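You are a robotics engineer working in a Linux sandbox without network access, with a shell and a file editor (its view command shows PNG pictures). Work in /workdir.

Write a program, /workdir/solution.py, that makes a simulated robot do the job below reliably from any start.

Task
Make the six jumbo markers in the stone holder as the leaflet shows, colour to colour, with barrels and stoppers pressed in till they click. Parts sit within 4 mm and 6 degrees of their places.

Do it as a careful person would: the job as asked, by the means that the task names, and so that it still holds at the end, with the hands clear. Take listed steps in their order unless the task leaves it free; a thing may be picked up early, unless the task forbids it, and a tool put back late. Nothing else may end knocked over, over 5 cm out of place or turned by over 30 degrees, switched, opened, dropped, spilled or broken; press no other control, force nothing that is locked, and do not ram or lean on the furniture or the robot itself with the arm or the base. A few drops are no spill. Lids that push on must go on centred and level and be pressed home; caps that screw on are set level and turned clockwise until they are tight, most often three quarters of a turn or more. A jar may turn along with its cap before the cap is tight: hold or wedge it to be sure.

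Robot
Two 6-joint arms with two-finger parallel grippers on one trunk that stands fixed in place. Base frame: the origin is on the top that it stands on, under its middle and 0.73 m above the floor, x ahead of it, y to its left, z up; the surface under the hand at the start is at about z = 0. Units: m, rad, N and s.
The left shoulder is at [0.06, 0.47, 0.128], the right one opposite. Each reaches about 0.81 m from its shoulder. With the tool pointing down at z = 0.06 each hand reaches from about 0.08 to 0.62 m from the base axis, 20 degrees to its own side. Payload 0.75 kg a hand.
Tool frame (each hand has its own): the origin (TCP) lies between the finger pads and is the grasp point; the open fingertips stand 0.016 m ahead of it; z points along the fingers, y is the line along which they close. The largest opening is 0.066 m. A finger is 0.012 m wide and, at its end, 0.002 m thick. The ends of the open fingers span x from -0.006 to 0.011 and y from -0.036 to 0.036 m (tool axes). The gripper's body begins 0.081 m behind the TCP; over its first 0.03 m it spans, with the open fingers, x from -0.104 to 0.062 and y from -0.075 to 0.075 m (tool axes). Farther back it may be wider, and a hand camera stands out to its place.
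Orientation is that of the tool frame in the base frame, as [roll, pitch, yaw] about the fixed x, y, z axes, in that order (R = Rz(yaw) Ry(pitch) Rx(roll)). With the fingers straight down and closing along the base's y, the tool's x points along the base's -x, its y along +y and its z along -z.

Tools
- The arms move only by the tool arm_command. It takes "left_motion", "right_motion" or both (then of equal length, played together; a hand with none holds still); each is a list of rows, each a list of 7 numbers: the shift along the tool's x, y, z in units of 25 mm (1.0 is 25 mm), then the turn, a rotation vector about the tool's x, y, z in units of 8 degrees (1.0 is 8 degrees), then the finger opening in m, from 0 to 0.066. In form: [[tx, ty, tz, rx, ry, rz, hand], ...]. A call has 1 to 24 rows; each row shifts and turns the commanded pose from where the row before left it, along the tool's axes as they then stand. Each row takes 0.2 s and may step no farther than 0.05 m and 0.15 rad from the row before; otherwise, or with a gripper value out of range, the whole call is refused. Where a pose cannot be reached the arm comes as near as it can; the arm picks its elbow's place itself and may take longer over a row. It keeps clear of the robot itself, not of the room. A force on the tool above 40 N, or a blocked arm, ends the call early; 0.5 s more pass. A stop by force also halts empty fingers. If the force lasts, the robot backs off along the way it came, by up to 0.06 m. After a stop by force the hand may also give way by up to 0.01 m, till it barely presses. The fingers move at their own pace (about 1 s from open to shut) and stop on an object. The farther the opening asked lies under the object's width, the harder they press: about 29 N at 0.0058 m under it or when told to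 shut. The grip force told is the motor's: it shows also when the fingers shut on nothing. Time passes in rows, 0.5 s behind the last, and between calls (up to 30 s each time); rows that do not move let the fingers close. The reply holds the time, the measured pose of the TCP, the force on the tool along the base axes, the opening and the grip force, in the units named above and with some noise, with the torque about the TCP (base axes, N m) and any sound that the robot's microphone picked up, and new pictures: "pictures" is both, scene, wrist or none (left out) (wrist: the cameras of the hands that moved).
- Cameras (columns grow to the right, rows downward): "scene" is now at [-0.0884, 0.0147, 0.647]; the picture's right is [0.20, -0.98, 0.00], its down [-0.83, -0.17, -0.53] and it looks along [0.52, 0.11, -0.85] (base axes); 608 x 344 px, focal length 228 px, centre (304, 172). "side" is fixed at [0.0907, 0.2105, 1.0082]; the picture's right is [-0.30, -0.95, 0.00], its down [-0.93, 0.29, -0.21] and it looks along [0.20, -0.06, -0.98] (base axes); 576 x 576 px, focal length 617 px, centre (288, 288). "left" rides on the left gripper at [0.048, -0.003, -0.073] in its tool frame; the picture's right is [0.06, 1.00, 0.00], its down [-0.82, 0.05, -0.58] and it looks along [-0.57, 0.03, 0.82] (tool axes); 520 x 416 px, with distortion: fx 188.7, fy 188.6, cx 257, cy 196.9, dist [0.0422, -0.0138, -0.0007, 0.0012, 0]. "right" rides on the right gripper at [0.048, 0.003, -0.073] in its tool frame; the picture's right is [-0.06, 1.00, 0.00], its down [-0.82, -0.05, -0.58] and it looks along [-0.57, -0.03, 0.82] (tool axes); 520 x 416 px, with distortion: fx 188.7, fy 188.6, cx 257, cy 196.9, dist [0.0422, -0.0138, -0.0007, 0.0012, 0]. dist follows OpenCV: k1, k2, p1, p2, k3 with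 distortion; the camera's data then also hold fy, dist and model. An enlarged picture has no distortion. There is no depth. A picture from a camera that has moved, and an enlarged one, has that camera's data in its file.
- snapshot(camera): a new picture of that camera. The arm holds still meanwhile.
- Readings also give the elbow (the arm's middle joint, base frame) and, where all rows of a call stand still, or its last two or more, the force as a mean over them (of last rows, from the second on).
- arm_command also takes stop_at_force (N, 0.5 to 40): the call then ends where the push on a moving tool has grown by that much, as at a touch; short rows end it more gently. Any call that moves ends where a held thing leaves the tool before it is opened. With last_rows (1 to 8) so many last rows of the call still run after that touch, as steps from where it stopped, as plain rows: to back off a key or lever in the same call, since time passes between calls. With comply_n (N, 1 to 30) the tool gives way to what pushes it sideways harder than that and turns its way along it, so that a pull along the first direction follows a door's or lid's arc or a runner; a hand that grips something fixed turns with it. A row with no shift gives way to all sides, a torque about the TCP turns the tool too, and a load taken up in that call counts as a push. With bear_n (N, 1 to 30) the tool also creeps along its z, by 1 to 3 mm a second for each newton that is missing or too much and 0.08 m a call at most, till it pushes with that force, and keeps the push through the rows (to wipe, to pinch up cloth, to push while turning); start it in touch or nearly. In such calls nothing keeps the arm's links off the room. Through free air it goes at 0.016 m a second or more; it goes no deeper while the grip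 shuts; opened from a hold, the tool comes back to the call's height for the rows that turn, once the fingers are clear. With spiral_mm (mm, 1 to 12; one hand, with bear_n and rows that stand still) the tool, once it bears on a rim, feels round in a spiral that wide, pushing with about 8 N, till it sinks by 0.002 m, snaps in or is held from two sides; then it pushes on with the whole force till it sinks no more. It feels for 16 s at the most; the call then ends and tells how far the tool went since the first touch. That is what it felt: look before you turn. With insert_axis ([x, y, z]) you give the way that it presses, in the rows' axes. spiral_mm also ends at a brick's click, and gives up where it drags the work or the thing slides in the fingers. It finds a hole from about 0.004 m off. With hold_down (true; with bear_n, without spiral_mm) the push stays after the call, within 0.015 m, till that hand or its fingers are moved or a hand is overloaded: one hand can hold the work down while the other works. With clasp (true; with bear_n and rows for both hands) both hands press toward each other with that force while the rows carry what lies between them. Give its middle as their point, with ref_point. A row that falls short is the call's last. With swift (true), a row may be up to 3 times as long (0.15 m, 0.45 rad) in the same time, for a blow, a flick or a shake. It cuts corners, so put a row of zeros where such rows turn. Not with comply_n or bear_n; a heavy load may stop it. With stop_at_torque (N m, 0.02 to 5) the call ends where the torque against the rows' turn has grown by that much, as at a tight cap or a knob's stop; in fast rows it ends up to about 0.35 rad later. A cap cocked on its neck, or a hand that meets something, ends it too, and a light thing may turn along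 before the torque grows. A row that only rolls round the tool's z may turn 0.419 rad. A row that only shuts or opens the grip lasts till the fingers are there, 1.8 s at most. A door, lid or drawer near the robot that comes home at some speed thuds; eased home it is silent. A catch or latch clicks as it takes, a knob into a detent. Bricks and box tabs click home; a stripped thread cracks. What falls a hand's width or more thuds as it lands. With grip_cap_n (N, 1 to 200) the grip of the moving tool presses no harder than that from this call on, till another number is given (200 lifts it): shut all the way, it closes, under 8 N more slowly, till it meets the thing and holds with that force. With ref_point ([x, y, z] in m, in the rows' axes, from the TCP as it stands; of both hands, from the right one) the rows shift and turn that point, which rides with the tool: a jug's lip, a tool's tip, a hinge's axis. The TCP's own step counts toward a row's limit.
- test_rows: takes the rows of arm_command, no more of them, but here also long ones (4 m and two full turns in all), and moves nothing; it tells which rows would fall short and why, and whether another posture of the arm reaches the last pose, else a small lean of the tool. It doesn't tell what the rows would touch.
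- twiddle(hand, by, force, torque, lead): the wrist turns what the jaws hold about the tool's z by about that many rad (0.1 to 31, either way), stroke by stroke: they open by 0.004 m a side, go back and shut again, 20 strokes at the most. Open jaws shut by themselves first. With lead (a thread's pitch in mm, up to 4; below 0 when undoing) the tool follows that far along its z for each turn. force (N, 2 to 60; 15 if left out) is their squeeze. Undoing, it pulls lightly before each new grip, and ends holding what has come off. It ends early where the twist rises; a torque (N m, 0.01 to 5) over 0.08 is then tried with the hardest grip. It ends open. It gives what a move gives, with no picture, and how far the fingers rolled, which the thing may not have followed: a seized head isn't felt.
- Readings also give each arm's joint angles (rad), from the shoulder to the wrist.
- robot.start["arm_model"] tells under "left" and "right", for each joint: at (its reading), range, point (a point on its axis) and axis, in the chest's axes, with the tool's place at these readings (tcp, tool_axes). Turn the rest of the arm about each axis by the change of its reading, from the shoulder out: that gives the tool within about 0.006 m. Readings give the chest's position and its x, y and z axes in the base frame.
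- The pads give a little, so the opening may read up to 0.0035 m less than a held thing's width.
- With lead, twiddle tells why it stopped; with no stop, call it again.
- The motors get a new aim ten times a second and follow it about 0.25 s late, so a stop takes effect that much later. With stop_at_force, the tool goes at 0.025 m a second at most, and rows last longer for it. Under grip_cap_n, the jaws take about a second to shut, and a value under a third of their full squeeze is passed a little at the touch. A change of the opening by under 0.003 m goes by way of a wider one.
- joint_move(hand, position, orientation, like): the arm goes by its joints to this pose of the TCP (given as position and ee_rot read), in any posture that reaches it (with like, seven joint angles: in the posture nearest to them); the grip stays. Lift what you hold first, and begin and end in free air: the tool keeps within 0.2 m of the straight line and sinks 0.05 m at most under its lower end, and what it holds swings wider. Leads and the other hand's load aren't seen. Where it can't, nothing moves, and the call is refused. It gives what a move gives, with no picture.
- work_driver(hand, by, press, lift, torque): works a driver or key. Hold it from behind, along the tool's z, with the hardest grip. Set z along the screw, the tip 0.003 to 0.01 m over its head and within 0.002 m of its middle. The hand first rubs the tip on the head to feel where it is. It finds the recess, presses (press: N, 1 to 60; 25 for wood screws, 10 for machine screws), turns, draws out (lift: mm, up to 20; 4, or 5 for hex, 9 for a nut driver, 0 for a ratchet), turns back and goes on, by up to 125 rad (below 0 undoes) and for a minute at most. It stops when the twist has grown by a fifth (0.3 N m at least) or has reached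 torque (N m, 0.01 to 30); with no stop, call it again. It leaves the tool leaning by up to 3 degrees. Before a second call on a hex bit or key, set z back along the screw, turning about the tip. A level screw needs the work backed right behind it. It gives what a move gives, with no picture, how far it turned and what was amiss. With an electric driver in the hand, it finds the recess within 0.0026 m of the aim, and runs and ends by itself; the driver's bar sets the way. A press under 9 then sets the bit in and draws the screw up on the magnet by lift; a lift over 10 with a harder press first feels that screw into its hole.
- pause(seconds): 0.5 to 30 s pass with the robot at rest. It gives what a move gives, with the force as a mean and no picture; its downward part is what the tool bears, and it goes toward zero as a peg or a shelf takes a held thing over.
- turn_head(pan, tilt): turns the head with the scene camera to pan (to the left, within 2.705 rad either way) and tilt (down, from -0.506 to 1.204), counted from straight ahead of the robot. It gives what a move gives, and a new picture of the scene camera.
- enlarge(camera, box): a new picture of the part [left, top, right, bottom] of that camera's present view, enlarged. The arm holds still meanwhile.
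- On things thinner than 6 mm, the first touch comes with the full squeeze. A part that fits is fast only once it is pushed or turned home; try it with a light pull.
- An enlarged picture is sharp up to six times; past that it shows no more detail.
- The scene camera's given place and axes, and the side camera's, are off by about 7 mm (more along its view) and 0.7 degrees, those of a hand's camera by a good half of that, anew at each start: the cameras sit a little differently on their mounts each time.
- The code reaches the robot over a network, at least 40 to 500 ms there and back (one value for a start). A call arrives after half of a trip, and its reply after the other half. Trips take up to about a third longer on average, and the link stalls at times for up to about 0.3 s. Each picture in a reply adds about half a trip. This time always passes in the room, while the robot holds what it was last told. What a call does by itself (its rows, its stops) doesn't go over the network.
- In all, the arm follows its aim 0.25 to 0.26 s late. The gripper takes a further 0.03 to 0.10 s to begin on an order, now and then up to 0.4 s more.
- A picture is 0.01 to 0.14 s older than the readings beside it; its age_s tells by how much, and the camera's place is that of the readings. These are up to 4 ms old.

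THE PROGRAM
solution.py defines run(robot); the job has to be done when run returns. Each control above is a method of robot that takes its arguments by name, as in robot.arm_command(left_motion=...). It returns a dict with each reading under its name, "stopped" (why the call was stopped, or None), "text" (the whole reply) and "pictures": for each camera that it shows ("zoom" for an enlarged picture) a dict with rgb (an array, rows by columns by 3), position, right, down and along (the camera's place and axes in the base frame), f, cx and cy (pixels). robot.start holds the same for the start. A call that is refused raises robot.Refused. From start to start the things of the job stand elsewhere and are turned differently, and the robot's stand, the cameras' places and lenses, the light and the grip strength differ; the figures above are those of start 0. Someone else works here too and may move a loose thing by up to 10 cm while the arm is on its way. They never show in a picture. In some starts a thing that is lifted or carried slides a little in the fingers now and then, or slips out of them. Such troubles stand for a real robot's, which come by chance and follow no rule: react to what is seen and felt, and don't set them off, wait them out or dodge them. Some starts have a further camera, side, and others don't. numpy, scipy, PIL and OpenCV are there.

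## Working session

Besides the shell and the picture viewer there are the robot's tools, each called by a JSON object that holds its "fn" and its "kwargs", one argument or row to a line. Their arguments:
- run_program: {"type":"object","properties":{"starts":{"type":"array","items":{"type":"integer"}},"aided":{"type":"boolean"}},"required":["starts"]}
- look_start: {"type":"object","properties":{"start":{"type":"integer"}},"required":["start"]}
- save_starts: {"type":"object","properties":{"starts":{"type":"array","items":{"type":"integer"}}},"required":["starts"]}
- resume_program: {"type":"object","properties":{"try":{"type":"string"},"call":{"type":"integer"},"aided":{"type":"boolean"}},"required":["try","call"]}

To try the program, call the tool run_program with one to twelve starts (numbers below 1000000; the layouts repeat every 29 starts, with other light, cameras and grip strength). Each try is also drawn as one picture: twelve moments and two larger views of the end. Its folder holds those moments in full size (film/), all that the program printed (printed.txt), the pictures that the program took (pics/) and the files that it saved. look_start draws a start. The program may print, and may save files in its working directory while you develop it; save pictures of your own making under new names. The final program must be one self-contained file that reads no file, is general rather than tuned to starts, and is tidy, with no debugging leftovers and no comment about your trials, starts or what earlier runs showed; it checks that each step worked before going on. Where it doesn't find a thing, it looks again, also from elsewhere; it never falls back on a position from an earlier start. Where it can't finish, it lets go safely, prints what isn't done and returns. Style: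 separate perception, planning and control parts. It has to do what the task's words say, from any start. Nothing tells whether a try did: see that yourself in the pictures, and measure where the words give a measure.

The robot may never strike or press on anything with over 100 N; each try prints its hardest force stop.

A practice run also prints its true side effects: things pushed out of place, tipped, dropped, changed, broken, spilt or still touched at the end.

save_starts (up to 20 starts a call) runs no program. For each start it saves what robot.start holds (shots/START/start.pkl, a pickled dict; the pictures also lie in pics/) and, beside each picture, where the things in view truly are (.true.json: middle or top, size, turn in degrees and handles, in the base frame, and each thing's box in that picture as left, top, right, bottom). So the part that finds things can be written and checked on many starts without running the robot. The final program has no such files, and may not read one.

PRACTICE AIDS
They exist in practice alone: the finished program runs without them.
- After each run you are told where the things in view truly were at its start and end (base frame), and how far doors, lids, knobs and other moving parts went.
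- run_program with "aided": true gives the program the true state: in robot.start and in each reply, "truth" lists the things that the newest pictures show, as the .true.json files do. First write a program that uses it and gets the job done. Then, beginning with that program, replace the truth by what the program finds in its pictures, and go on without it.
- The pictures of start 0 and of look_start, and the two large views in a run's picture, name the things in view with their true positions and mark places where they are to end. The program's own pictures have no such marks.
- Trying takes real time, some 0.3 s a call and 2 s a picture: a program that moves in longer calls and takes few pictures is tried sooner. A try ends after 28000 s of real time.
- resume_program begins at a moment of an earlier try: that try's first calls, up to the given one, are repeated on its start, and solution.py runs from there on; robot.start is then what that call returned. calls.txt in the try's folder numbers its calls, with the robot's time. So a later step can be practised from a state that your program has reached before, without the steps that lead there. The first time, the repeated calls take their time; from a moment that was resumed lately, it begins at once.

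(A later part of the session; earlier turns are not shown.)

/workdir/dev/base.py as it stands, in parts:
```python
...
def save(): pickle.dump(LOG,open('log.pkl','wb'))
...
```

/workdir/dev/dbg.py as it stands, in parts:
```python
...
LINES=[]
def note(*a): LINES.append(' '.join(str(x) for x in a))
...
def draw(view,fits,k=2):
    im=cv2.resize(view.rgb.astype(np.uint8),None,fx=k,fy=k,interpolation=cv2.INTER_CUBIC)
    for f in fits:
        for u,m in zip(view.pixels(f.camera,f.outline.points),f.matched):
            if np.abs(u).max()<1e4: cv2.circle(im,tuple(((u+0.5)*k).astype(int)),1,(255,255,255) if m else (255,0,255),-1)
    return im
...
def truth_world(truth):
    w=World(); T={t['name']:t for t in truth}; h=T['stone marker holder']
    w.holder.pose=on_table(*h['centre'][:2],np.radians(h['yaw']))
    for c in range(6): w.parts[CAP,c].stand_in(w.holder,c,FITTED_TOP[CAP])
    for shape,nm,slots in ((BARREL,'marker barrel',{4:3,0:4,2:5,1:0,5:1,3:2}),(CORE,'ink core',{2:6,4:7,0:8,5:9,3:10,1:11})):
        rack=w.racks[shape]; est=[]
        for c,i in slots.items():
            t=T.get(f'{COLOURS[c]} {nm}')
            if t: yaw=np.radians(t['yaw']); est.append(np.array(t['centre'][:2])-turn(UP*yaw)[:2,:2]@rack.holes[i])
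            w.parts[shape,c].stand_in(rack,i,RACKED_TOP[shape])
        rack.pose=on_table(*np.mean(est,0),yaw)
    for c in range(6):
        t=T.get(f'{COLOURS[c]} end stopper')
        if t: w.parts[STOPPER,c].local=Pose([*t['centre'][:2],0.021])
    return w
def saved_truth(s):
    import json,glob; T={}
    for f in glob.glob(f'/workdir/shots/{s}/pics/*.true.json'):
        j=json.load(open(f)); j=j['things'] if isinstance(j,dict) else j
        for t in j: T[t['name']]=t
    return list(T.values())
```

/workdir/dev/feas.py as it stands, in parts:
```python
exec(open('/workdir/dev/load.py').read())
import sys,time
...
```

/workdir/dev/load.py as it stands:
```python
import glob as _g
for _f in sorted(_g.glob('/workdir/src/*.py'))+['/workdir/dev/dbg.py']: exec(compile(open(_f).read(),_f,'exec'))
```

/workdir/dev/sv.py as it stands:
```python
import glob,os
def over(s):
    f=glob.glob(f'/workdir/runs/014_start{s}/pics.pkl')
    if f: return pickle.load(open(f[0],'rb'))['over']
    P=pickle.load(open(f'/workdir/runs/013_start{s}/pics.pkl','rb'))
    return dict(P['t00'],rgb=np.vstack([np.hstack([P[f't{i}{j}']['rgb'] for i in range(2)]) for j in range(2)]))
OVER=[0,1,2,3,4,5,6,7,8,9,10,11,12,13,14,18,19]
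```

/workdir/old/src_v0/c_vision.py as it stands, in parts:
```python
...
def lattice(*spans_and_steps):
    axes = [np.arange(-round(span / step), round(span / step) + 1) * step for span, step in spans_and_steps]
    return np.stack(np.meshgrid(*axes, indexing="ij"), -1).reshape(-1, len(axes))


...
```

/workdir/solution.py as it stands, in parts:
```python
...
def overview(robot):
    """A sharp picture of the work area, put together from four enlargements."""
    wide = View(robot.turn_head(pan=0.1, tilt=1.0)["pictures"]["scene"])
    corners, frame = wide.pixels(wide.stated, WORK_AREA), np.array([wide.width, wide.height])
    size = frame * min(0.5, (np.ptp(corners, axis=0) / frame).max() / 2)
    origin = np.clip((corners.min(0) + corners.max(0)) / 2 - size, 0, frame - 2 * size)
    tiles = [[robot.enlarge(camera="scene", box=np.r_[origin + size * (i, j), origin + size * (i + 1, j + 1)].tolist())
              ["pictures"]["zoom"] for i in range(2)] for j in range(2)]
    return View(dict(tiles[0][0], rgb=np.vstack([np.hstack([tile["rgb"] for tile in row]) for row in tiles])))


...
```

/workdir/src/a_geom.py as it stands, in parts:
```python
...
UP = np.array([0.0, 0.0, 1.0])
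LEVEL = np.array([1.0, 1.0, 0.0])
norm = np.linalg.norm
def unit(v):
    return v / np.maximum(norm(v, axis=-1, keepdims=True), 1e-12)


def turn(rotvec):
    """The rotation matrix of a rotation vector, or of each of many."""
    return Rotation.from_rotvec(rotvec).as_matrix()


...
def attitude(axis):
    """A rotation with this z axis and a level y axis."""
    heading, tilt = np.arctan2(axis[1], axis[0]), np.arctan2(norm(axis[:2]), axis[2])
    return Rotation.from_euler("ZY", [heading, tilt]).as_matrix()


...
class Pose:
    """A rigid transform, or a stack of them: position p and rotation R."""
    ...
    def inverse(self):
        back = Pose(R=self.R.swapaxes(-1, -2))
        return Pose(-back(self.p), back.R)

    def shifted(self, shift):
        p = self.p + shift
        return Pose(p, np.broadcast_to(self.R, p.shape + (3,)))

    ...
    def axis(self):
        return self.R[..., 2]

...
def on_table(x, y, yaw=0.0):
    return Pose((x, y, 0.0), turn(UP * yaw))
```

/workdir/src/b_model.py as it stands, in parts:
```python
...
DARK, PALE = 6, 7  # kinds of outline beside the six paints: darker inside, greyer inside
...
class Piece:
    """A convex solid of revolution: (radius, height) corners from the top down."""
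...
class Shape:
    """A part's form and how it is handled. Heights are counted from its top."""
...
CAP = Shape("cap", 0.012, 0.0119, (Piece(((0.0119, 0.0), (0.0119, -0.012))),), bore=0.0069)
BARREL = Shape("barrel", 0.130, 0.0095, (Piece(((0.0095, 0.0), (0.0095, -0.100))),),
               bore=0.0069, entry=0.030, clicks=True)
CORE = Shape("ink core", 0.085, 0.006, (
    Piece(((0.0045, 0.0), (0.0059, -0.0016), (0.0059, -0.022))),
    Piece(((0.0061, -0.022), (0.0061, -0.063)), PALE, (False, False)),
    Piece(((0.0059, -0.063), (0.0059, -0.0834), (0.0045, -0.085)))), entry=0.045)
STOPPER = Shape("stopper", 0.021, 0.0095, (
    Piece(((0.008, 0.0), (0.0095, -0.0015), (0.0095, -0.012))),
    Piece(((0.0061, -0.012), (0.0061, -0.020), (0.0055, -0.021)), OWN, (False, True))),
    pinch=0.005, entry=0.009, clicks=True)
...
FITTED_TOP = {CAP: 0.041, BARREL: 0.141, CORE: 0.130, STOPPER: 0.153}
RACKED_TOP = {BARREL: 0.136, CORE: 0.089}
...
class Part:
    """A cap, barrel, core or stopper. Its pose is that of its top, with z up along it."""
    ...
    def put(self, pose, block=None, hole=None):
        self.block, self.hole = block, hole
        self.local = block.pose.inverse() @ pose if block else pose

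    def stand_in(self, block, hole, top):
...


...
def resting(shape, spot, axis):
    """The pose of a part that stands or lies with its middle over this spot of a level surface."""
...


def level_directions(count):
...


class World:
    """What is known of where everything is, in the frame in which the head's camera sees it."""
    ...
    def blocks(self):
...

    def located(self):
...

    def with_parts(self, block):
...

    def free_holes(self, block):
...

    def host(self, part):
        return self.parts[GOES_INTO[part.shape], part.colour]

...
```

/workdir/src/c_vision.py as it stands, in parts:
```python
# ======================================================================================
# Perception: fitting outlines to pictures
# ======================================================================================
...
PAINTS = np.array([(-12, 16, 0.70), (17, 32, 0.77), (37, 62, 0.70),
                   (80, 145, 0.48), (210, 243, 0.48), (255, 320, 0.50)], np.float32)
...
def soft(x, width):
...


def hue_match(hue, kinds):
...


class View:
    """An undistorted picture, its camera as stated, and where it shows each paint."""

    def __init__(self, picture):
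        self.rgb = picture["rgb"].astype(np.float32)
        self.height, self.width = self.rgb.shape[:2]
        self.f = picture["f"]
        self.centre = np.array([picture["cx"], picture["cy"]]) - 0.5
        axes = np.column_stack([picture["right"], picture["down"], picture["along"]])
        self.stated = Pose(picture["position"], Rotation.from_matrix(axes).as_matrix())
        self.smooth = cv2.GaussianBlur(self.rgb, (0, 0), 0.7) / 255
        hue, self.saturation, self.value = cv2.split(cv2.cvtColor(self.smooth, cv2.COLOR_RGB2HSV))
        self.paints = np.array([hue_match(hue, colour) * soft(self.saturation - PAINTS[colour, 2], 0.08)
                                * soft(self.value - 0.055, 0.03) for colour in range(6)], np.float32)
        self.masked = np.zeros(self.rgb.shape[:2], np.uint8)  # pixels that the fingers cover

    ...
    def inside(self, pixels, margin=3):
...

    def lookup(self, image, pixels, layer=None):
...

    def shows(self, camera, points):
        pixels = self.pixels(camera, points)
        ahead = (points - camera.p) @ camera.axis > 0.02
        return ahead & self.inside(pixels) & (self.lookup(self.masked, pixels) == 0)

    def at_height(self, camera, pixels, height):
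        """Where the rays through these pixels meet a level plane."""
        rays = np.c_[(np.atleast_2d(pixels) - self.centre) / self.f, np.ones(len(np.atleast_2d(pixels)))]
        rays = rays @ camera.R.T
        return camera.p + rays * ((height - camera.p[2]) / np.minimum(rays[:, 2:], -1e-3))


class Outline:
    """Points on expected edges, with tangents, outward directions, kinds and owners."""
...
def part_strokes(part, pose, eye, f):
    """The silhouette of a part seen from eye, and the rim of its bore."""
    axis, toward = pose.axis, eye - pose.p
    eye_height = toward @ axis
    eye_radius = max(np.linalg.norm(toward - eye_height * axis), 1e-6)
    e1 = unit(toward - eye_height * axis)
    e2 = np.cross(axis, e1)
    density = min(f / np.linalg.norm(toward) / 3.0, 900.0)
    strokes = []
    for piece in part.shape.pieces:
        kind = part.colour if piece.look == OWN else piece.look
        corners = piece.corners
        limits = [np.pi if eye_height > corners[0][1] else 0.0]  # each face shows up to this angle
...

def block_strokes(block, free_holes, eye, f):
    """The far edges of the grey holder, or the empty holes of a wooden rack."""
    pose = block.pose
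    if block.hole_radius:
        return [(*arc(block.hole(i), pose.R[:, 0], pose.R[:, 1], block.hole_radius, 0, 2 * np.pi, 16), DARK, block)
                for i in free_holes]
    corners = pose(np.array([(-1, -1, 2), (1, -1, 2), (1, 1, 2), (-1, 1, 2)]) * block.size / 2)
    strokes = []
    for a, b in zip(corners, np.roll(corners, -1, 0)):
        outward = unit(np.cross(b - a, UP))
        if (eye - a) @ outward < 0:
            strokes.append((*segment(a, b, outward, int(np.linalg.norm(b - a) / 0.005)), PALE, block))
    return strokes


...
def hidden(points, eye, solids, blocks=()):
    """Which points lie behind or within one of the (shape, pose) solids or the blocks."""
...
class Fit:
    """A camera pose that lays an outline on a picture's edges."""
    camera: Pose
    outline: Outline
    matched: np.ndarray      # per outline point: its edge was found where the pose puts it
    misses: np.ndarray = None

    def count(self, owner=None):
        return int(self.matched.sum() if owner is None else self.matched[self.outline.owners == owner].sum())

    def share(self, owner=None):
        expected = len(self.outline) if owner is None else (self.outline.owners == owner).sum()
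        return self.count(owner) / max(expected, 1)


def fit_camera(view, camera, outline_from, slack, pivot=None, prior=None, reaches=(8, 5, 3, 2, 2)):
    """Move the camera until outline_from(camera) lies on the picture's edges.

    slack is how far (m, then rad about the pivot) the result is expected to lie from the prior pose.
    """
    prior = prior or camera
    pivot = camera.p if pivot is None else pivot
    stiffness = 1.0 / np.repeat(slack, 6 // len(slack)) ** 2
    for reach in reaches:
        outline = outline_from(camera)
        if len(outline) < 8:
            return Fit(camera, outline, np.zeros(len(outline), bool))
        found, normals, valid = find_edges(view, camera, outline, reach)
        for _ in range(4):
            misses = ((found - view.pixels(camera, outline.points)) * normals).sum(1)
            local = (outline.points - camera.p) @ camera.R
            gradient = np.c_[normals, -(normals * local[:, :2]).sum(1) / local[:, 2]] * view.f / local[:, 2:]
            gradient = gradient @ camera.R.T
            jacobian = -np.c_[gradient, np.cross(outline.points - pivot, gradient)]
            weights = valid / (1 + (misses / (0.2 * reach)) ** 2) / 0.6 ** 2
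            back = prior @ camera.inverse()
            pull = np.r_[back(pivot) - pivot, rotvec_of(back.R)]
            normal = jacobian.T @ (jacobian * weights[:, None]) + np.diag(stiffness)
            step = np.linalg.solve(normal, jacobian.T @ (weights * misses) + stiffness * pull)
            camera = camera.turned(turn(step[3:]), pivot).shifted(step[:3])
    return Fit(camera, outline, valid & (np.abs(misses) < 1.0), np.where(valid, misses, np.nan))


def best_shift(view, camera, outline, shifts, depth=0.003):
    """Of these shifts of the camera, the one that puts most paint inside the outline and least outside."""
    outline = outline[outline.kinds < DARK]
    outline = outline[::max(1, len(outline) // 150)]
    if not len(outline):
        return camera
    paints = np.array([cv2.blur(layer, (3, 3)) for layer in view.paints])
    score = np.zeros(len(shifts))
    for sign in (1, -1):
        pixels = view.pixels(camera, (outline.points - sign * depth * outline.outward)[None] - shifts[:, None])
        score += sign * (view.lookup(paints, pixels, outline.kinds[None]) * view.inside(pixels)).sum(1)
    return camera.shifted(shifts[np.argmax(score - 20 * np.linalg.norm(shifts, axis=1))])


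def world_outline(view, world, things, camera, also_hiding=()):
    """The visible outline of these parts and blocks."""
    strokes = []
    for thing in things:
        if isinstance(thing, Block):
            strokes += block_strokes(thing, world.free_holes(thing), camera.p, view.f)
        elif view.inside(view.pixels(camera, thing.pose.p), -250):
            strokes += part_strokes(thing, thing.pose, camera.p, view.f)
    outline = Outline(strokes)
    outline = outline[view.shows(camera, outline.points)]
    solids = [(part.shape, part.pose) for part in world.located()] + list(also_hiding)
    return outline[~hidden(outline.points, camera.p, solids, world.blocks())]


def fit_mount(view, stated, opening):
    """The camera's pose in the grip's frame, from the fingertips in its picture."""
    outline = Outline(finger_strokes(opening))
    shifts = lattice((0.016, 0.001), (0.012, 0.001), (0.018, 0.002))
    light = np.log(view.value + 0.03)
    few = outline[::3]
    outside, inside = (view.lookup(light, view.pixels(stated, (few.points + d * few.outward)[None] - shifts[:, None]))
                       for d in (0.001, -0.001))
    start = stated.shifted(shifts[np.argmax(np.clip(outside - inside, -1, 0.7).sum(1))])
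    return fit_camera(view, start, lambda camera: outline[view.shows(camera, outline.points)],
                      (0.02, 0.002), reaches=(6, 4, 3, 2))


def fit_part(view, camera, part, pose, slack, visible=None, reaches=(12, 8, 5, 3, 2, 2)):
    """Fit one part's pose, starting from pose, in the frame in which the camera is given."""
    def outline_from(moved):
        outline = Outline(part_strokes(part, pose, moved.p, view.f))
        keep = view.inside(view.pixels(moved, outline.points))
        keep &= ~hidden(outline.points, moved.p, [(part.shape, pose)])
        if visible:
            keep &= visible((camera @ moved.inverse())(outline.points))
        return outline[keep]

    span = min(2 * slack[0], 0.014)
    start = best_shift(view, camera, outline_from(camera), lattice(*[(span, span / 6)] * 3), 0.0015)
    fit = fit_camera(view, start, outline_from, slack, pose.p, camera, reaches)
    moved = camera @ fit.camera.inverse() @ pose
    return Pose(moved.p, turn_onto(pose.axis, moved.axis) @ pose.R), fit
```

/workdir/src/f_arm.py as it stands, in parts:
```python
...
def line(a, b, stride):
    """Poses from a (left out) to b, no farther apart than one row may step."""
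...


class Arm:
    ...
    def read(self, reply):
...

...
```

View /tmp/m.png

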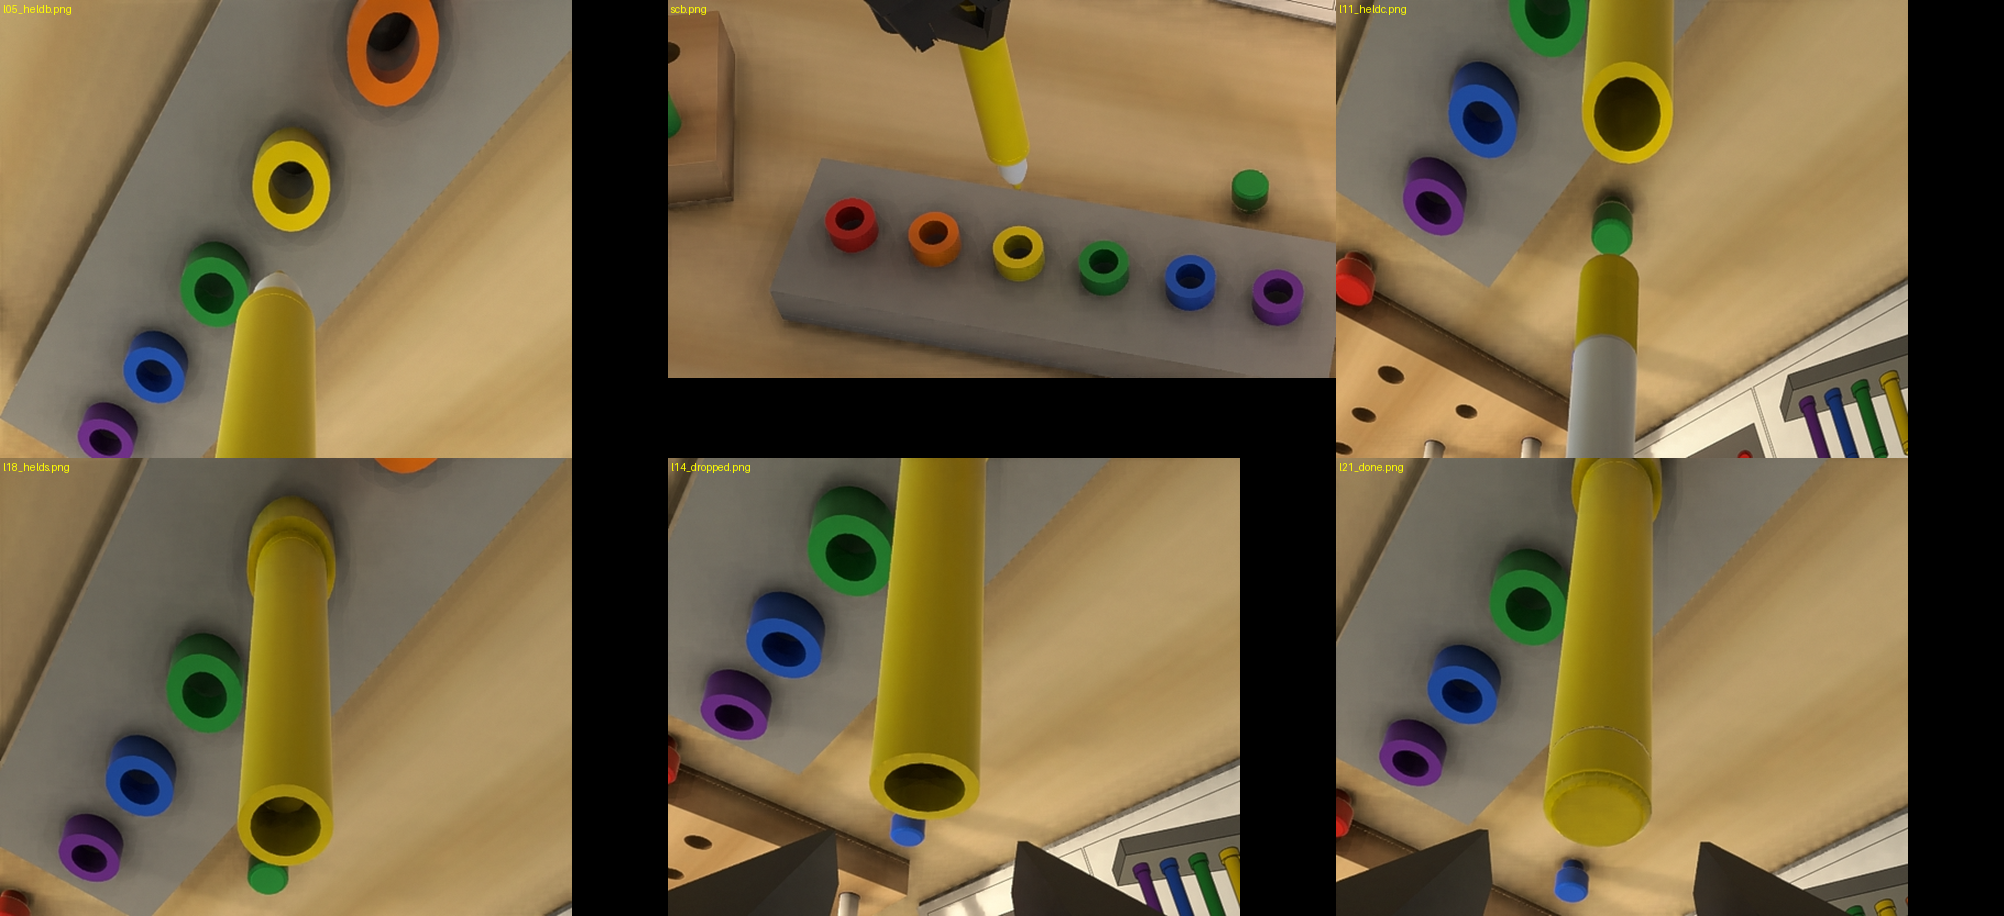

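```bash
cd /workdir; python3 - <<'E'
s=open('src/b_model.py').read()
s=s.replace('''BARREL = Shape("barrel", 0.130, 0.0095, (Piece(((0.0095, 0.0), (0.0095, -0.100))),),
               bore=0.0069, entry=0.030, clicks=True)''','''BARREL = Shape("barrel", 0.130, 0.0095, (
    Piece(((0.0095, 0.0), (0.0095, -0.100))),
    Piece(((0.0061, -0.100), (0.0061, -0.112), (0.0035, -0.123)), PALE, (False, False))),
    bore=0.0069, entry=0.030, clicks=True)''')
open('src/b_model.py','w').write(s)

s=open('src/c_vision.py').read()
s=s.replace('''        self.paints = np.array([hue_match(hue, colour) * soft(self.saturation - PAINTS[colour, 2], 0.08)
                                * soft(self.value - 0.055, 0.03) for colour in range(6)], np.float32)
''','''        layers = [hue_match(hue, colour) * soft(self.saturation - PAINTS[colour, 2], 0.08)
                  * soft(self.value - 0.055, 0.03) for colour in range(6)]
        layers.append(soft(0.55 - self.value / np.median(self.value), 0.2))
        self.paints = np.array([cv2.blur(layer.astype(np.float32), (3, 3)) for layer in layers])
''')
s=s.replace('"""An undistorted picture, its camera as stated, and where it shows each paint."""','"""An undistorted picture, its camera as stated, and where it shows each paint and where it is dark."""')
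a=s.index('def best_shift('); b=s.index('def world_outline(')
s=s[:a]+'''def best_shift(view, camera, outline, shifts, depth=0.003):
    """Of these shifts of an outline, the one that leaves most paint inside and least outside; and its score."""
    outline = outline[outline.kinds < DARK]
    outline = outline[::max(1, len(outline) // 100)]
    if not len(outline):
        return np.zeros(3), 0.0
    score = -0.2 * norm(shifts, axis=1)
    for sign in (1, -1):
        pixels = view.pixels(camera, (outline.points - sign * depth * outline.outward)[None] + shifts[:, None])
        score += sign * (view.lookup(view.paints, pixels, outline.kinds[None]) * view.inside(pixels)).mean(1)
    return shifts[score.argmax()], score.max()


'''+s[b:]
a=s.index('def world_outline('); b=s.index('def fit_mount(')
s=s[:a]+'''def visible(view, camera, world, points, but=None, also_hiding=()):
    """Which of these points the picture shows, with all that is known to stand in the way."""
    solids = [(part.shape, part.pose) for part in world.located() if part is not but] + list(also_hiding)
    return view.shows(camera, points) & ~hidden(points, camera.p, solids, world.blocks())


def world_outline(view, camera, world, things, also_hiding=()):
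    """The visible outline of these parts and blocks."""
    strokes = []
    for thing in things:
        if isinstance(thing, Block):
            strokes += block_strokes(thing, world.free_holes(thing), camera.p)
        elif view.inside(view.pixels(camera, thing.pose.p), -250):
            strokes += part_strokes(thing, thing.pose, camera.p, view.f)
    outline = Outline(strokes)
    return outline[visible(view, camera, world, outline.points, None, also_hiding)]


def part_outline(view, camera, part, pose):
    """A part's outline as far as it lies in the picture and the part itself does not hide it."""
    outline = Outline(part_strokes(part, pose, camera.p, view.f))
    return outline[view.inside(view.pixels(camera, outline.points))
                   & ~hidden(outline.points, camera.p, [(part.shape, pose)])]


'''+s[b:]
s=s.replace("def block_strokes(block, free_holes, eye, f):","def block_strokes(block, free_holes, eye):")
a=s.index('def fit_part(')
s=s[:a]+'''def fit_part(view, camera, part, pose, slack, shown, reaches=(8, 5, 3, 2, 2)):
    """Fit one part's pose, starting from pose, to those of its outline's points that shown() lets through."""
    def outline_from(moved):
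        outline = part_outline(view, moved, part, pose)
        return outline[shown((camera @ moved.inverse())(outline.points))]

    fit = fit_camera(view, camera, outline_from, slack, pose(-part.shape.pinch * UP), reaches=reaches)
    moved = camera @ fit.camera.inverse() @ pose
    return Pose(moved.p, attitude(moved.axis)), fit


'''
s=s.replace('''    misses: np.ndarray = None

''','\n').replace("Fit(camera, outline, valid & (np.abs(misses) < 1.0), np.where(valid, misses, np.nan))","Fit(camera, outline, valid & (np.abs(misses) < 1.0))")
s=s.replace('''        return self.count(owner) / max(expected, 1)
''','''        return self.count(owner) / max(expected, 1)

    def merit(self):
        return 2 * self.count() - len(self.outline)
''')
s=s.replace("np.linalg.norm","norm")
s=s.replace('''    def at_height(self, camera, pixels, height):
        """Where the rays through these pixels meet a level plane."""
        rays = np.c_[(np.atleast_2d(pixels) - self.centre) / self.f, np.ones(len(np.atleast_2d(pixels)))]
        rays = rays @ camera.R.T
        return camera.p + rays * ((height - camera.p[2]) / np.minimum(rays[:, 2:], -1e-3))
''','')
s=s.replace('''

    def shows(self, camera, points):''','''

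    def shows(self, camera, points):''').replace("== 0)\n\n\n\nclass","== 0)\n\n\nclass")
open('src/c_vision.py','w').write(s)
E
cat > src/d_survey.py <<'E'
# ======================================================================================
# Perception: finding things anywhere in a picture
# ======================================================================================

WORK_AREA = np.array([(0.0, 0.35, 0.0), (0.0, -0.35, 0.0), (0.56, -0.42, 0.0), (0.56, 0.4, 0.0),
                      (0.45, 0.56, 0.14), (0.12, 0.56, 0.14)])
CELL = 0.003
TABLE = np.stack(np.meshgrid(np.arange(-0.02, 0.66, CELL), np.arange(-0.55, 0.62, CELL), 0.0, indexing="ij"), -1)[:, :, 0]
HOLE = Shape("hole", 0.0, 0.0074, (Piece(((0.0074, 0.0), (0.0074, -0.0001)), DARK),))


def overview(robot):
    """A sharp picture of the work area, put together from four enlargements."""
    wide = View(robot.turn_head(pan=0.1, tilt=1.0)["pictures"]["scene"])
    corners, frame = wide.pixels(wide.stated, WORK_AREA), np.array([wide.width, wide.height])
    size = frame * min(0.5, (np.ptp(corners, axis=0) / frame).max() / 2)
    origin = np.clip((corners.min(0) + corners.max(0)) / 2 - size, 0, frame - 2 * size)
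    tiles = [[robot.enlarge(camera="scene", box=np.r_[origin + size * (i, j), origin + size * (i + 1, j + 1)].tolist())
              ["pictures"]["zoom"] for i in range(2)] for j in range(2)]
    return View(dict(tiles[0][0], rgb=np.vstack([np.hstack([tile["rgb"] for tile in row]) for row in tiles])))


class Survey:
    """Brings the world up to date with one picture, taken from a known camera pose."""

    def __init__(self, world, view, camera):
        self.world, self.view, self.camera = world, view, camera

    def at_height(self, point, height):
        """The point on the same line of sight at another height."""
        eye = self.camera.p
        return eye + (point - eye) * (height - eye[2]) / (point[2] - eye[2])

    def likeness(self, shape, top, spots):
        """For each paint and spot: how well a part standing there, with its top at that height, fits the picture."""
        outline = Outline(part_strokes(Part(shape, 0), Pose(), np.array([0.4, 0.0, 0.6]), 800.0))
        outline = outline[(outline.points[:, 2] > -0.05) & (outline.kinds == (DARK if shape is HOLE else 0))]
        outline = outline[::max(1, len(outline) // 16)]
        toward = unit((self.camera.p - spots) * LEVEL)
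        across = np.cross(UP, toward)
        score = 0.0
        for sign in (1, -1):
            for x, y, z in outline.points - sign * 0.0025 * outline.outward:
                pixels = self.view.pixels(self.camera, spots * LEVEL + x * toward + y * across + (top + z) * UP)
                score += sign * self.view.lookup(self.view.paints, pixels, slice(None)) * self.view.inside(pixels)
        return score / len(outline)

    # ---------------------------------------------------------------- holder and racks

    def search_block(self, block, maps):
        """The pose in which a block's holes collect the most from these maps, one over the table for each hole."""
        nearness = 0.0 if not block.pose else -10.0 * (norm(TABLE - block.pose.p, axis=-1) > 0.16)
        best = -np.inf, None
        for yaw in np.radians(np.arange(0, 360, 2.5)):
            steps = np.rint(block.holes @ turn(yaw * UP)[:2, :2].T / CELL).astype(int)
            total = nearness + sum(np.roll(layer, -step, (0, 1)) for layer, step in zip(maps, steps))
            if total.max() > best[0]:
                best = total.max(), on_table(*TABLE.reshape(-1, 3)[total.argmax(), :2], yaw)
        return best[1]

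    def fit_block(self, block, pose):
        """Set a block down near this pose where its outline fits best; return the share of it that fits."""
        block.pose = pose
        things = self.world.with_parts(block)
        middle = pose.p + UP * np.mean([block.size[2]] + [part.local.p[2] for part in things[1:]])
        fit = fit_camera(self.view, self.camera, lambda camera: world_outline(self.view, camera, self.world, things),
                         (0.01, 0.01, 0.01, 0.01, 0.01, 0.05), middle, reaches=(6, 4, 3, 2))
        moved = self.camera @ fit.camera.inverse()
        block.pose = on_table(*self.at_height(moved(middle), middle[2])[:2], (moved @ pose).yaw)
        return fit.share() if fit.count() > 40 else 0.0

    def find_holder(self):
        holder, before = self.world.holder, self.world.holder.pose
        for colour in range(6):
            self.world.parts[CAP, colour].stand_in(holder, colour, FITTED_TOP[CAP])
        if before and self.fit_block(holder, before) > 0.65:
            return True
        maps = self.likeness(CAP, FITTED_TOP[CAP], TABLE)[:6]
        for part in self.world.with_parts(holder)[1:]:
            if part.fitted and part.shape is not CAP:
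                maps[part.colour] += self.likeness(part.shape, FITTED_TOP[part.shape], TABLE)[part.colour]
        found = self.fit_block(holder, self.search_block(holder, maps)) > 0.4
        holder.pose = holder.pose if found else before
        return found

    def fill_rack(self, shape, parts, pose):
        """See which of these parts stand in which holes of their rack if it has this pose, and fit it."""
        rack = self.world.racks[shape]
        spots = pose(np.c_[rack.holes, np.zeros(len(rack.holes))]) + lattice((0.004, 0.002), (0.004, 0.002), (0, 1))[:, None]
        likeness = self.likeness(shape, RACKED_TOP[shape], spots).max(1)[[part.colour for part in parts]]
        for part in parts:
            part.put(None)
        for row, hole in zip(*linear_sum_assignment(-likeness)):
            if likeness[row, hole] > 0.4:
                parts[row].stand_in(rack, hole, RACKED_TOP[shape])
        return self.fit_block(rack, pose)

    def find_rack(self, shape):
        rack = self.world.racks[shape]
        parts = [part for part in self.world.parts.values() if part.shape is shape and not part.fitted
                 and (part.block is rack or not part.local)]
        before = rack.pose
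        if before and self.fill_rack(shape, parts, before) > 0.65:
            return True
        layer = 0.7 * self.likeness(HOLE, rack.size[2], TABLE)[DARK]
        if parts:
            layer = np.maximum(layer, self.likeness(shape, RACKED_TOP[shape], TABLE)[[p.colour for p in parts]].max(0))
        found = self.fill_rack(shape, parts, self.search_block(rack, [layer] * len(rack.holes))) > 0.4
        if not found:
            rack.pose = before
            for part in parts:
                part.put(None)
        return found

    # ---------------------------------------------------------------- loose parts

    def seeds(self, part, near, radius):
        """Spots of the table or of a block's top where the part's paint shows and nothing known explains it."""
        cells = TABLE + part.shape.radius * UP
        pixels = self.view.pixels(self.camera, cells)
        paint = self.view.lookup(self.view.paints, pixels, part.colour) * self.view.shows(self.camera, cells)
        painted = paint > 0.2
        others = [(other.shape, other.pose) for other in self.world.located()
                  if other.colour == part.colour and other is not part]
        paint[painted] *= ~hidden(cells[painted], self.camera.p, others)
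        blobs = cv2.blur(paint, (3, 3)) - cv2.blur(paint, (15, 15))
        blobs[(norm((TABLE - near) * LEVEL, axis=-1) > radius) | self.world.behind_leaflet(TABLE)] = 0
        for _ in range(4):
            if blobs.max() < 0.3:
                break
            point = cells.reshape(-1, 3)[blobs.argmax()]
            blobs[norm(cells - point, axis=-1) < 0.025] = 0
            yield point * LEVEL
            for block in self.world.blocks():
                above = self.at_height(point, point[2] + block.size[2])
                if (abs(block.pose.inverse()(above)[:2]) < np.array(block.size[:2]) / 2).all():
                    yield above - point[2] * UP

    def find_loose(self, part, near=(0.0, 0.0, 0.0), radius=np.inf):
        """The pose of a part that stands or lies about, or None."""
        view, camera, shape = self.view, self.camera, part.shape

        def shown(points):
            return visible(view, camera, self.world, points, part)

        axes = [*level_directions(24), *([UP, -UP] if shape is STOPPER else [])]
        guesses = []
        for spot in self.seeds(part, near, radius):
            poses = [resting(shape, spot, axis) for axis in axes]
            outlines = [part_outline(view, camera, part, pose) for pose in poses]
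            for pose, outline in zip(poses, outlines):
                shifts = lattice((0.006, 0.002), (0.006, 0.002), (shape.length / 2, 0.002)) @ pose.R.T
                shift, score = best_shift(view, camera, outline, shifts[abs(shifts[:, 2]) < 0.001], 0.0015)
                guesses.append((score + 0.1 * (pose.axis[2] > 0.5), pose.shifted(shift)))
        best = 0.0, None
        for _, pose in sorted(guesses, key=lambda guess: -guess[0])[:8]:
            fitted, fit = fit_part(view, camera, part, pose, (0.004, 0.004, 0.004, 0.02, 0.02, 0.2), shown, (4, 3, 2, 2))
            merit = fit.merit() / len(part_outline(view, camera, part, fitted)[:1] and fit.outline or [0])
            merit = min(fit.count(), 40) / 40 * (2 * fit.share() - 1) + 0.08 * (pose.axis[2] > 0.5)
            note("   loose", part.name, pose.p * 1000, pose.axis, fit.count(), round(fit.share(), 2))
            if merit > best[0] + 0.0:
                middle = fitted(shape.tip / 2)
                best = merit, fitted.shifted(self.at_height(middle, pose(shape.tip / 2)[2]) - middle)
        return best[1] if best[0] > 0.2 else None

    # ---------------------------------------------------------------- surroundings

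    def find_leaflet(self):
        """The ends of the foot of the leaflet, a large white sheet that stands behind the work."""
        pixels = self.view.pixels(self.camera, TABLE)
        saturation, value = (self.view.lookup(image, pixels) for image in (self.view.saturation, self.view.value))
        shown = self.view.inside(pixels)
        white = shown & (saturation < 0.6 * np.median(saturation[shown])) & (value > 0.85 * np.median(value[shown]))
        holder = abs(self.world.holder.pose.inverse()(TABLE))[..., :2] < np.array(self.world.holder.size[:2]) / 2 + 0.03
        white &= ~holder.all(-1) & (TABLE[..., 0] > 0.25) & (abs(TABLE[..., 1]) < 0.5)
        white = cv2.morphologyEx(white.astype(np.uint8), cv2.MORPH_CLOSE, np.ones((3, 3)))
        _, labels, stats, _ = cv2.connectedComponentsWithStats(cv2.morphologyEx(white, cv2.MORPH_OPEN, np.ones((5, 5))))
        if len(stats) < 2 or stats[1:, cv2.CC_STAT_AREA].max() * CELL ** 2 < 0.01:
            return None
        sheet = labels == 1 + stats[1:, cv2.CC_STAT_AREA].argmax()
        rim = cv2.convexHull(TABLE[sheet][:, :2].astype(np.float32))[:, 0].astype(float)
        sides = np.roll(rim, -1, 0) - rim
        foot = unit(sides[np.argmax(-sides[:, 1])])
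        back = np.array([-foot[1], foot[0]])
        low = rim[rim @ back < (rim @ back).min() + 0.03] @ foot
        return np.array([np.r_[(rim @ back).min() * back + end * foot, 0.0] for end in (low.min(), low.max())])

    def find_bare_spots(self):
        """Spots in front of the robot round which the picture shows nothing but the table's own colour."""
        pixels = self.view.pixels(self.camera, TABLE)
        colour = self.view.lookup(self.view.smooth, pixels)
        tint = colour / (colour.sum(-1, keepdims=True) + 1e-3)
        shown = self.view.inside(pixels)
        plain = shown & (norm(tint - np.median(tint[shown], axis=0), axis=-1) < 0.06)
        bare = cv2.erode(plain.astype(np.uint8), np.ones((21, 21)))
        return TABLE[::7, ::7][bare[::7, ::7] > 0]


E
python3 - <<'E'
s=open('/workdir/src/b_model.py').read()
s=s.replace('''    def host(self, part):''','''    def behind_leaflet(self, points):
        if self.leaflet is None:
            return np.zeros(points.shape[:-1], bool)
        left, right = self.leaflet
        along = (points - right) @ (left - right) / norm(left - right) ** 2
        return (abs(along - 0.5) < 0.53) & ((points - right) @ unit(np.cross(left - right, UP)) > 0.02)

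    def host(self, part):''')
open('/workdir/src/b_model.py','w').write(s)
s=open('/workdir/src/d_survey.py').read()
s=s.replace("            merit = fit.merit() / len(part_outline(view, camera, part, fitted)[:1] and fit.outline or [0])\n","")
open('/workdir/src/d_survey.py','w').write(s)
E
cat > dev/tsurvey.py <<'E'
exec(open('/workdir/dev/load.py').read()); exec(open('/workdir/dev/sv.py').read())
import sys,time
def show(v,w,name,k=1.5):
    cam=v.stated; o=world_outline(v,cam,w,w.blocks()+w.located()); im=draw(v,[Fit(cam,o,np.ones(len(o),bool))],k)
    px=lambda P:tuple(((v.pixels(cam,P)+.5)*k).astype(int))
    if w.leaflet is not None: cv2.line(im,px(w.leaflet[0]),px(w.leaflet[1]),(255,0,0),2)
    for s in w.bare_spots: cv2.circle(im,px(s),2,(0,90,0),-1)
    Image.fromarray(im).save(name)
for s in map(int,sys.argv[1:]) if sys.argv[1:] else OVER:
    LINES.clear(); v=View(over(s)); w=World(); S=Survey(w,v,v.stated); t0=time.time()
    ok=[S.find_holder(),S.find_rack(BARREL),S.find_rack(CORE)]; w.leaflet=S.find_leaflet(); w.bare_spots=S.find_bare_spots(); t1=time.time()
    for c in range(6): p=w.parts[STOPPER,c]; p.put(S.find_loose(p))
    T=truth_world(saved_truth(s)); e=lambda a,b:(a.p-b.p)[:2]*1000
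    print(s,ok,f'{t1-t0:.1f}s {time.time()-t1:.1f}s','n',len(w.located()),'H',e(w.holder.pose,T.holder.pose),'B',e(w.racks[BARREL].pose,T.racks[BARREL].pose),'C',e(w.racks[CORE].pose,T.racks[CORE].pose),
      'S',' '.join('none' if not p.local else ('LIE' if p.pose.axis[2]<.7 else '')+(str(e(p.pose,T.parts[STOPPER,p.colour].pose).round()) if T.parts[STOPPER,p.colour].local else '?') for p in [w.parts[STOPPER,c] for c in range(6)]),flush=True)
    show(v,w,f'/tmp/sv{s}.png'); open(f'/tmp/sv{s}.txt','w').write('\n'.join(LINES)); pickle.dump(w,open(f'/tmp/world{s}.pkl','wb'))
E
export OMP_NUM_THREADS=1 OPENBLAS_NUM_THREADS=1; python3 dev/tsurvey.py
```

```text
0 [True, True, True] 8.9s 6.7s n 24 H [ 3.51 -5.73] B [ 4.1  -1.17] C [  6.8  -10.18] S [ 5. -9.] [ 3. -8.] [ 3. -8.] [ 7. -7.] ? ?
1 [True, True, True] 9.1s 6.3s n 24 H [ 4.07 -1.96] B [2.96 0.77] C [ 6.39 -4.02] S [ 5. -4.] [ 3. -2.] LIE[17. -4.] [ 7. -4.] ? ?
2 [True, True, True] 8.1s 5.0s n 24 H [0.15 6.6 ] B [ 2.64 12.34] C [-0.07  1.03] S [3. 4.] [1. 3.] [2. 5.] [3. 1.] ? LIE?
3 [True, True, True] 8.5s 6.5s n 23 H [ 7.55 -2.21] B [9.49 0.3 ] C [ 5.47 -4.61] S [ 9. -5.] none LIE[14. -4.] [ 7. -3.] ? ?
4 [True, True, True] 8.5s 6.0s n 21 H [ -7.95 -14.33] B [ -4.61 -11.12] C [ -3.   -23.57] S none none none [ -5. -18.] LIE? ?
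5 [True, True, True] 8.0s 5.6s n 24 H [-16.23  -8.95] B [-18.37 -12.41] C [-17.24  -6.54] S [-20.  -8.] [-19.  -8.] LIE[-10. -10.] [-17.  -6.] ? ?
6 [True, True, True] 6.2s 3.9s n 23 H [-10.13  -9.25] B [-15.71 -18.17] C [-9.79 -1.44] S [-6. -3.] none [-7. -7.] [-6.  0.] LIE? ?
7 [True, True, True] 8.2s 6.7s n 24 H [ 8.88 -0.64] B [13.98  1.14] C [ 9.77 -3.79] S [ 9. -2.] [ 7. -3.] [ 8. -5.] [ 8. -3.] ? LIE?
8 [True, True, True] 8.8s 5.8s n 23 H [-2.02 -2.62] B [2.26 0.59] C [-4.36 -5.96] S [-5. -9.] [-3. -1.] [-7. -5.] [-4. -3.] ? none
9 [True, True, True] 8.9s 6.3s n 23 H [18.81 -5.27] B [12.96 -1.25] C [ 22.76 -11.6 ] S [18. -8.] none [23. -8.] [23. -5.] ? LIE?
10 [True, True, True] 8.7s 5.1s n 24 H [10.62 -0.82] B [8.52 1.77] C [15.53  0.1 ] S LIE[21. 10.] [11.  0.] [11.  0.] LIE[29. -2.] ? ?
11 [True, True, True] 8.6s 6.1s n 24 H [-5.9  -5.66] B [-9.24 -2.57] C [-1.52 -7.41] S [ 1. -9.] [-7. -5.] LIE[ 9. -7.] LIE[ 11. -11.] ? ?
12 [True, True, True] 7.9s 4.8s n 23 H [-8.73  1.27] B [-12.19  -4.4 ] C [-11.71   6.83] S [-12.   3.] [-15.   7.] [-8.  8.] [-8.  7.] ? none
13 [True, True, True] 7.8s 5.5s n 24 H [-2.35 -7.77] B [ -2.53 -10.54] C [-3.23 -6.04] S [-3. -8.] [-3. -5.] LIE[  7. -12.] [-3. -8.] ? ?
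14 [True, True, True] 7.7s 4.9s n 24 H [-2.08  0.71] B [0.3  3.38] C [ 0.52 -1.51] S LIE[12. -4.] LIE[2. 7.] LIE[6. 1.] [-1. -0.] LIE? LIE?
18 [True, True, True] 8.0s 6.1s n 24 H [4.99 8.25] B [ 7.03 17.1 ] C [5.5 2.1] S LIE[19. -2.] [1. 3.] [1. 4.] [3. 5.] ? ?
19 [True, True, True] 7.5s 4.9s n 24 H [13.14  0.99] B [18.09  3.95] C [9.32 0.72] S [9. 2.] [13.  2.] [12.  1.] [9. 3.] ? ?
```

```bash
cd /workdir
grep -E "yellow" /tmp/sv1.txt; grep -E "yellow|green" /tmp/sv11.txt | head -16;  grep -E "orange" /tmp/sv9.txt | head -8; grep -E "purple" /tmp/sv8.txt | head -8; python3 - <<'E'
exec(open('/workdir/dev/load.py').read()); exec(open('/workdir/dev/sv.py').read())
rows=[]
for s in (1,8,9,10,11,14,18):
    v=View(over(s)); w=pickle.load(open(f'/tmp/world{s}.pkl','rb')); T=truth_world(saved_truth(s)); row=[]
    for c,p in [(k[1],p) for k,p in w.parts.items() if k[0].name=='stopper']:
        P=p.pose.p if p.local else (T.parts[STOPPER,c].pose.p+w.racks[[k for k in w.racks if k.name=='ink core'][0]].pose.p-T.racks[CORE].pose.p if T.parts[STOPPER,c].local else np.array([.3,0,0]))
        u=v.pixels(v.stated,P); im=cv2.getRectSubPix(v.rgb,(50,50),tuple(u)); im=cv2.resize(im,None,fx=4,fy=4,interpolation=cv2.INTER_CUBIC).clip(0,255).astype(np.uint8)
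        cv2.putText(im,f"{s} {'none' if not p.local else 'LIE' if p.pose.axis[2]<.7 else 'up'}",(2,14),0,.5,(255,255,255)); row.append(im)
    rows.append(np.hstack(row))
Image.fromarray(np.vstack(rows)).save('/tmp/m.png')
E
```

```text
   loose yellow stopper [ 418.48 -106.13    9.5 ] [ 0.97 -0.26  0.  ] 22 0.73
   loose yellow stopper [ 418.5 -104.     9.5] [1. 0. 0.] 21 0.66
   loose yellow stopper [ 412. -104.    0.] [-0. -0. -1.] 21 0.66
   loose yellow stopper [ 417.43 -107.98    9.5 ] [ 0.87 -0.5   0.  ] 20 0.67
   loose yellow stopper [ 405.5 -104.     9.5] [-1.  0.  0.] 18 0.53
   loose yellow stopper [ 405.93 -102.76    9.5 ] [-0.97  0.26  0.  ] 18 0.53
   loose yellow stopper [ 406.17 -101.48    9.5 ] [-0.87  0.5   0.  ] 18 0.53
   loose yellow stopper [ 404.89 -105.37    9.5 ] [-0.97 -0.26  0.  ] 16 0.5
   loose yellow stopper [424.5 -43.    9.5] [1. 0. 0.] 25 0.83
   loose yellow stopper [418. -43.   0.] [-0. -0. -1.] 26 0.81
   loose yellow stopper [425.9  -45.58   9.5 ] [ 0.97 -0.26  0.  ] 23 0.77
   loose yellow stopper [407.5 -43.    9.5] [-1.  0.  0.] 20 0.59
   loose yellow stopper [425.9  -40.42   9.5 ] [0.97 0.26 0.  ] 20 0.67
   loose yellow stopper [409.48 -41.18   9.5 ] [-0.97  0.26  0.  ] 25 0.74
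   loose yellow stopper [409.48 -44.82   9.5 ] [-0.97 -0.26  0.  ] 21 0.62
   loose yellow stopper [264.66 294.21  36.  ] [-0. -0. -1.] 12 0.92
   loose green stopper [ 461.93 -183.92    9.5 ] [ 0.97 -0.26  0.  ] 19 0.95
   loose green stopper [ 463.5 -182.     9.5] [1. 0. 0.] 19 0.95
   loose green stopper [ 445.51 -179.53    9.5 ] [-0.97  0.26  0.  ] 15 0.65
   loose green stopper [ 457. -184.    0.] [-0. -0. -1.] 17 0.65
   loose green stopper [ 444.5 -182.     9.5] [-1.  0.  0.] 15 0.62
   loose green stopper [264.13 356.49  45.5 ] [-0.87 -0.5   0.  ] 0 0.0
   loose green stopper [267.44 355.18  45.5 ] [-0.5  -0.87  0.  ] 8 0.53
   loose green stopper [ 447.58 -184.2     9.5 ] [-0.97 -0.26  0.  ] 16 0.55
   loose orange stopper [ 271. -276.   21.] [0. 0. 1.] 0 0.0
   loose orange stopper [ 256.69 -264.54   47.  ] [0. 0. 1.] 12 0.35
   loose orange stopper [ 268. -225.   21.] [0. 0. 1.] 0 0.0
   loose orange stopper [ 219. -279.   21.] [0. 0. 1.] 0 0.0
   loose orange stopper [ 253.81 -215.62   47.  ] [0. 0. 1.] 11 0.37
   loose orange stopper [ 263. -174.   21.] [0. 0. 1.] 0 0.0
   loose orange stopper [ 206.64 -267.42   47.  ] [0. 0. 1.] 12 0.38
   loose orange stopper [ 261. -270.    0.] [-0. -0. -1.] 0 0.0
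   loose purple stopper [ 492. -298.   21.] [0. 0. 1.] 16 0.52
   loose purple stopper [320.75 339.5   45.5 ] [-0.87 -0.5   0.  ] 0 0.0
   loose purple stopper [323.06 336.46  45.5 ] [-0.5  -0.87  0.  ] 0 0.0
   loose purple stopper [321.28 338.82  45.5 ] [-0.71 -0.71  0.  ] 0 0.0
   loose purple stopper [345.98 360.02   9.5 ] [-0.87 -0.5   0.  ] 0 0.0
   loose purple stopper [ 501.67 -306.84    9.5 ] [ 0.71 -0.71  0.  ] 19 0.59
   loose purple stopper [ 476.51 -292.32    9.5 ] [-0.97  0.26  0.  ] 18 0.6
   loose purple stopper [ 478.33 -286.33    9.5 ] [-0.71  0.71  0.  ] 15 0.48
```

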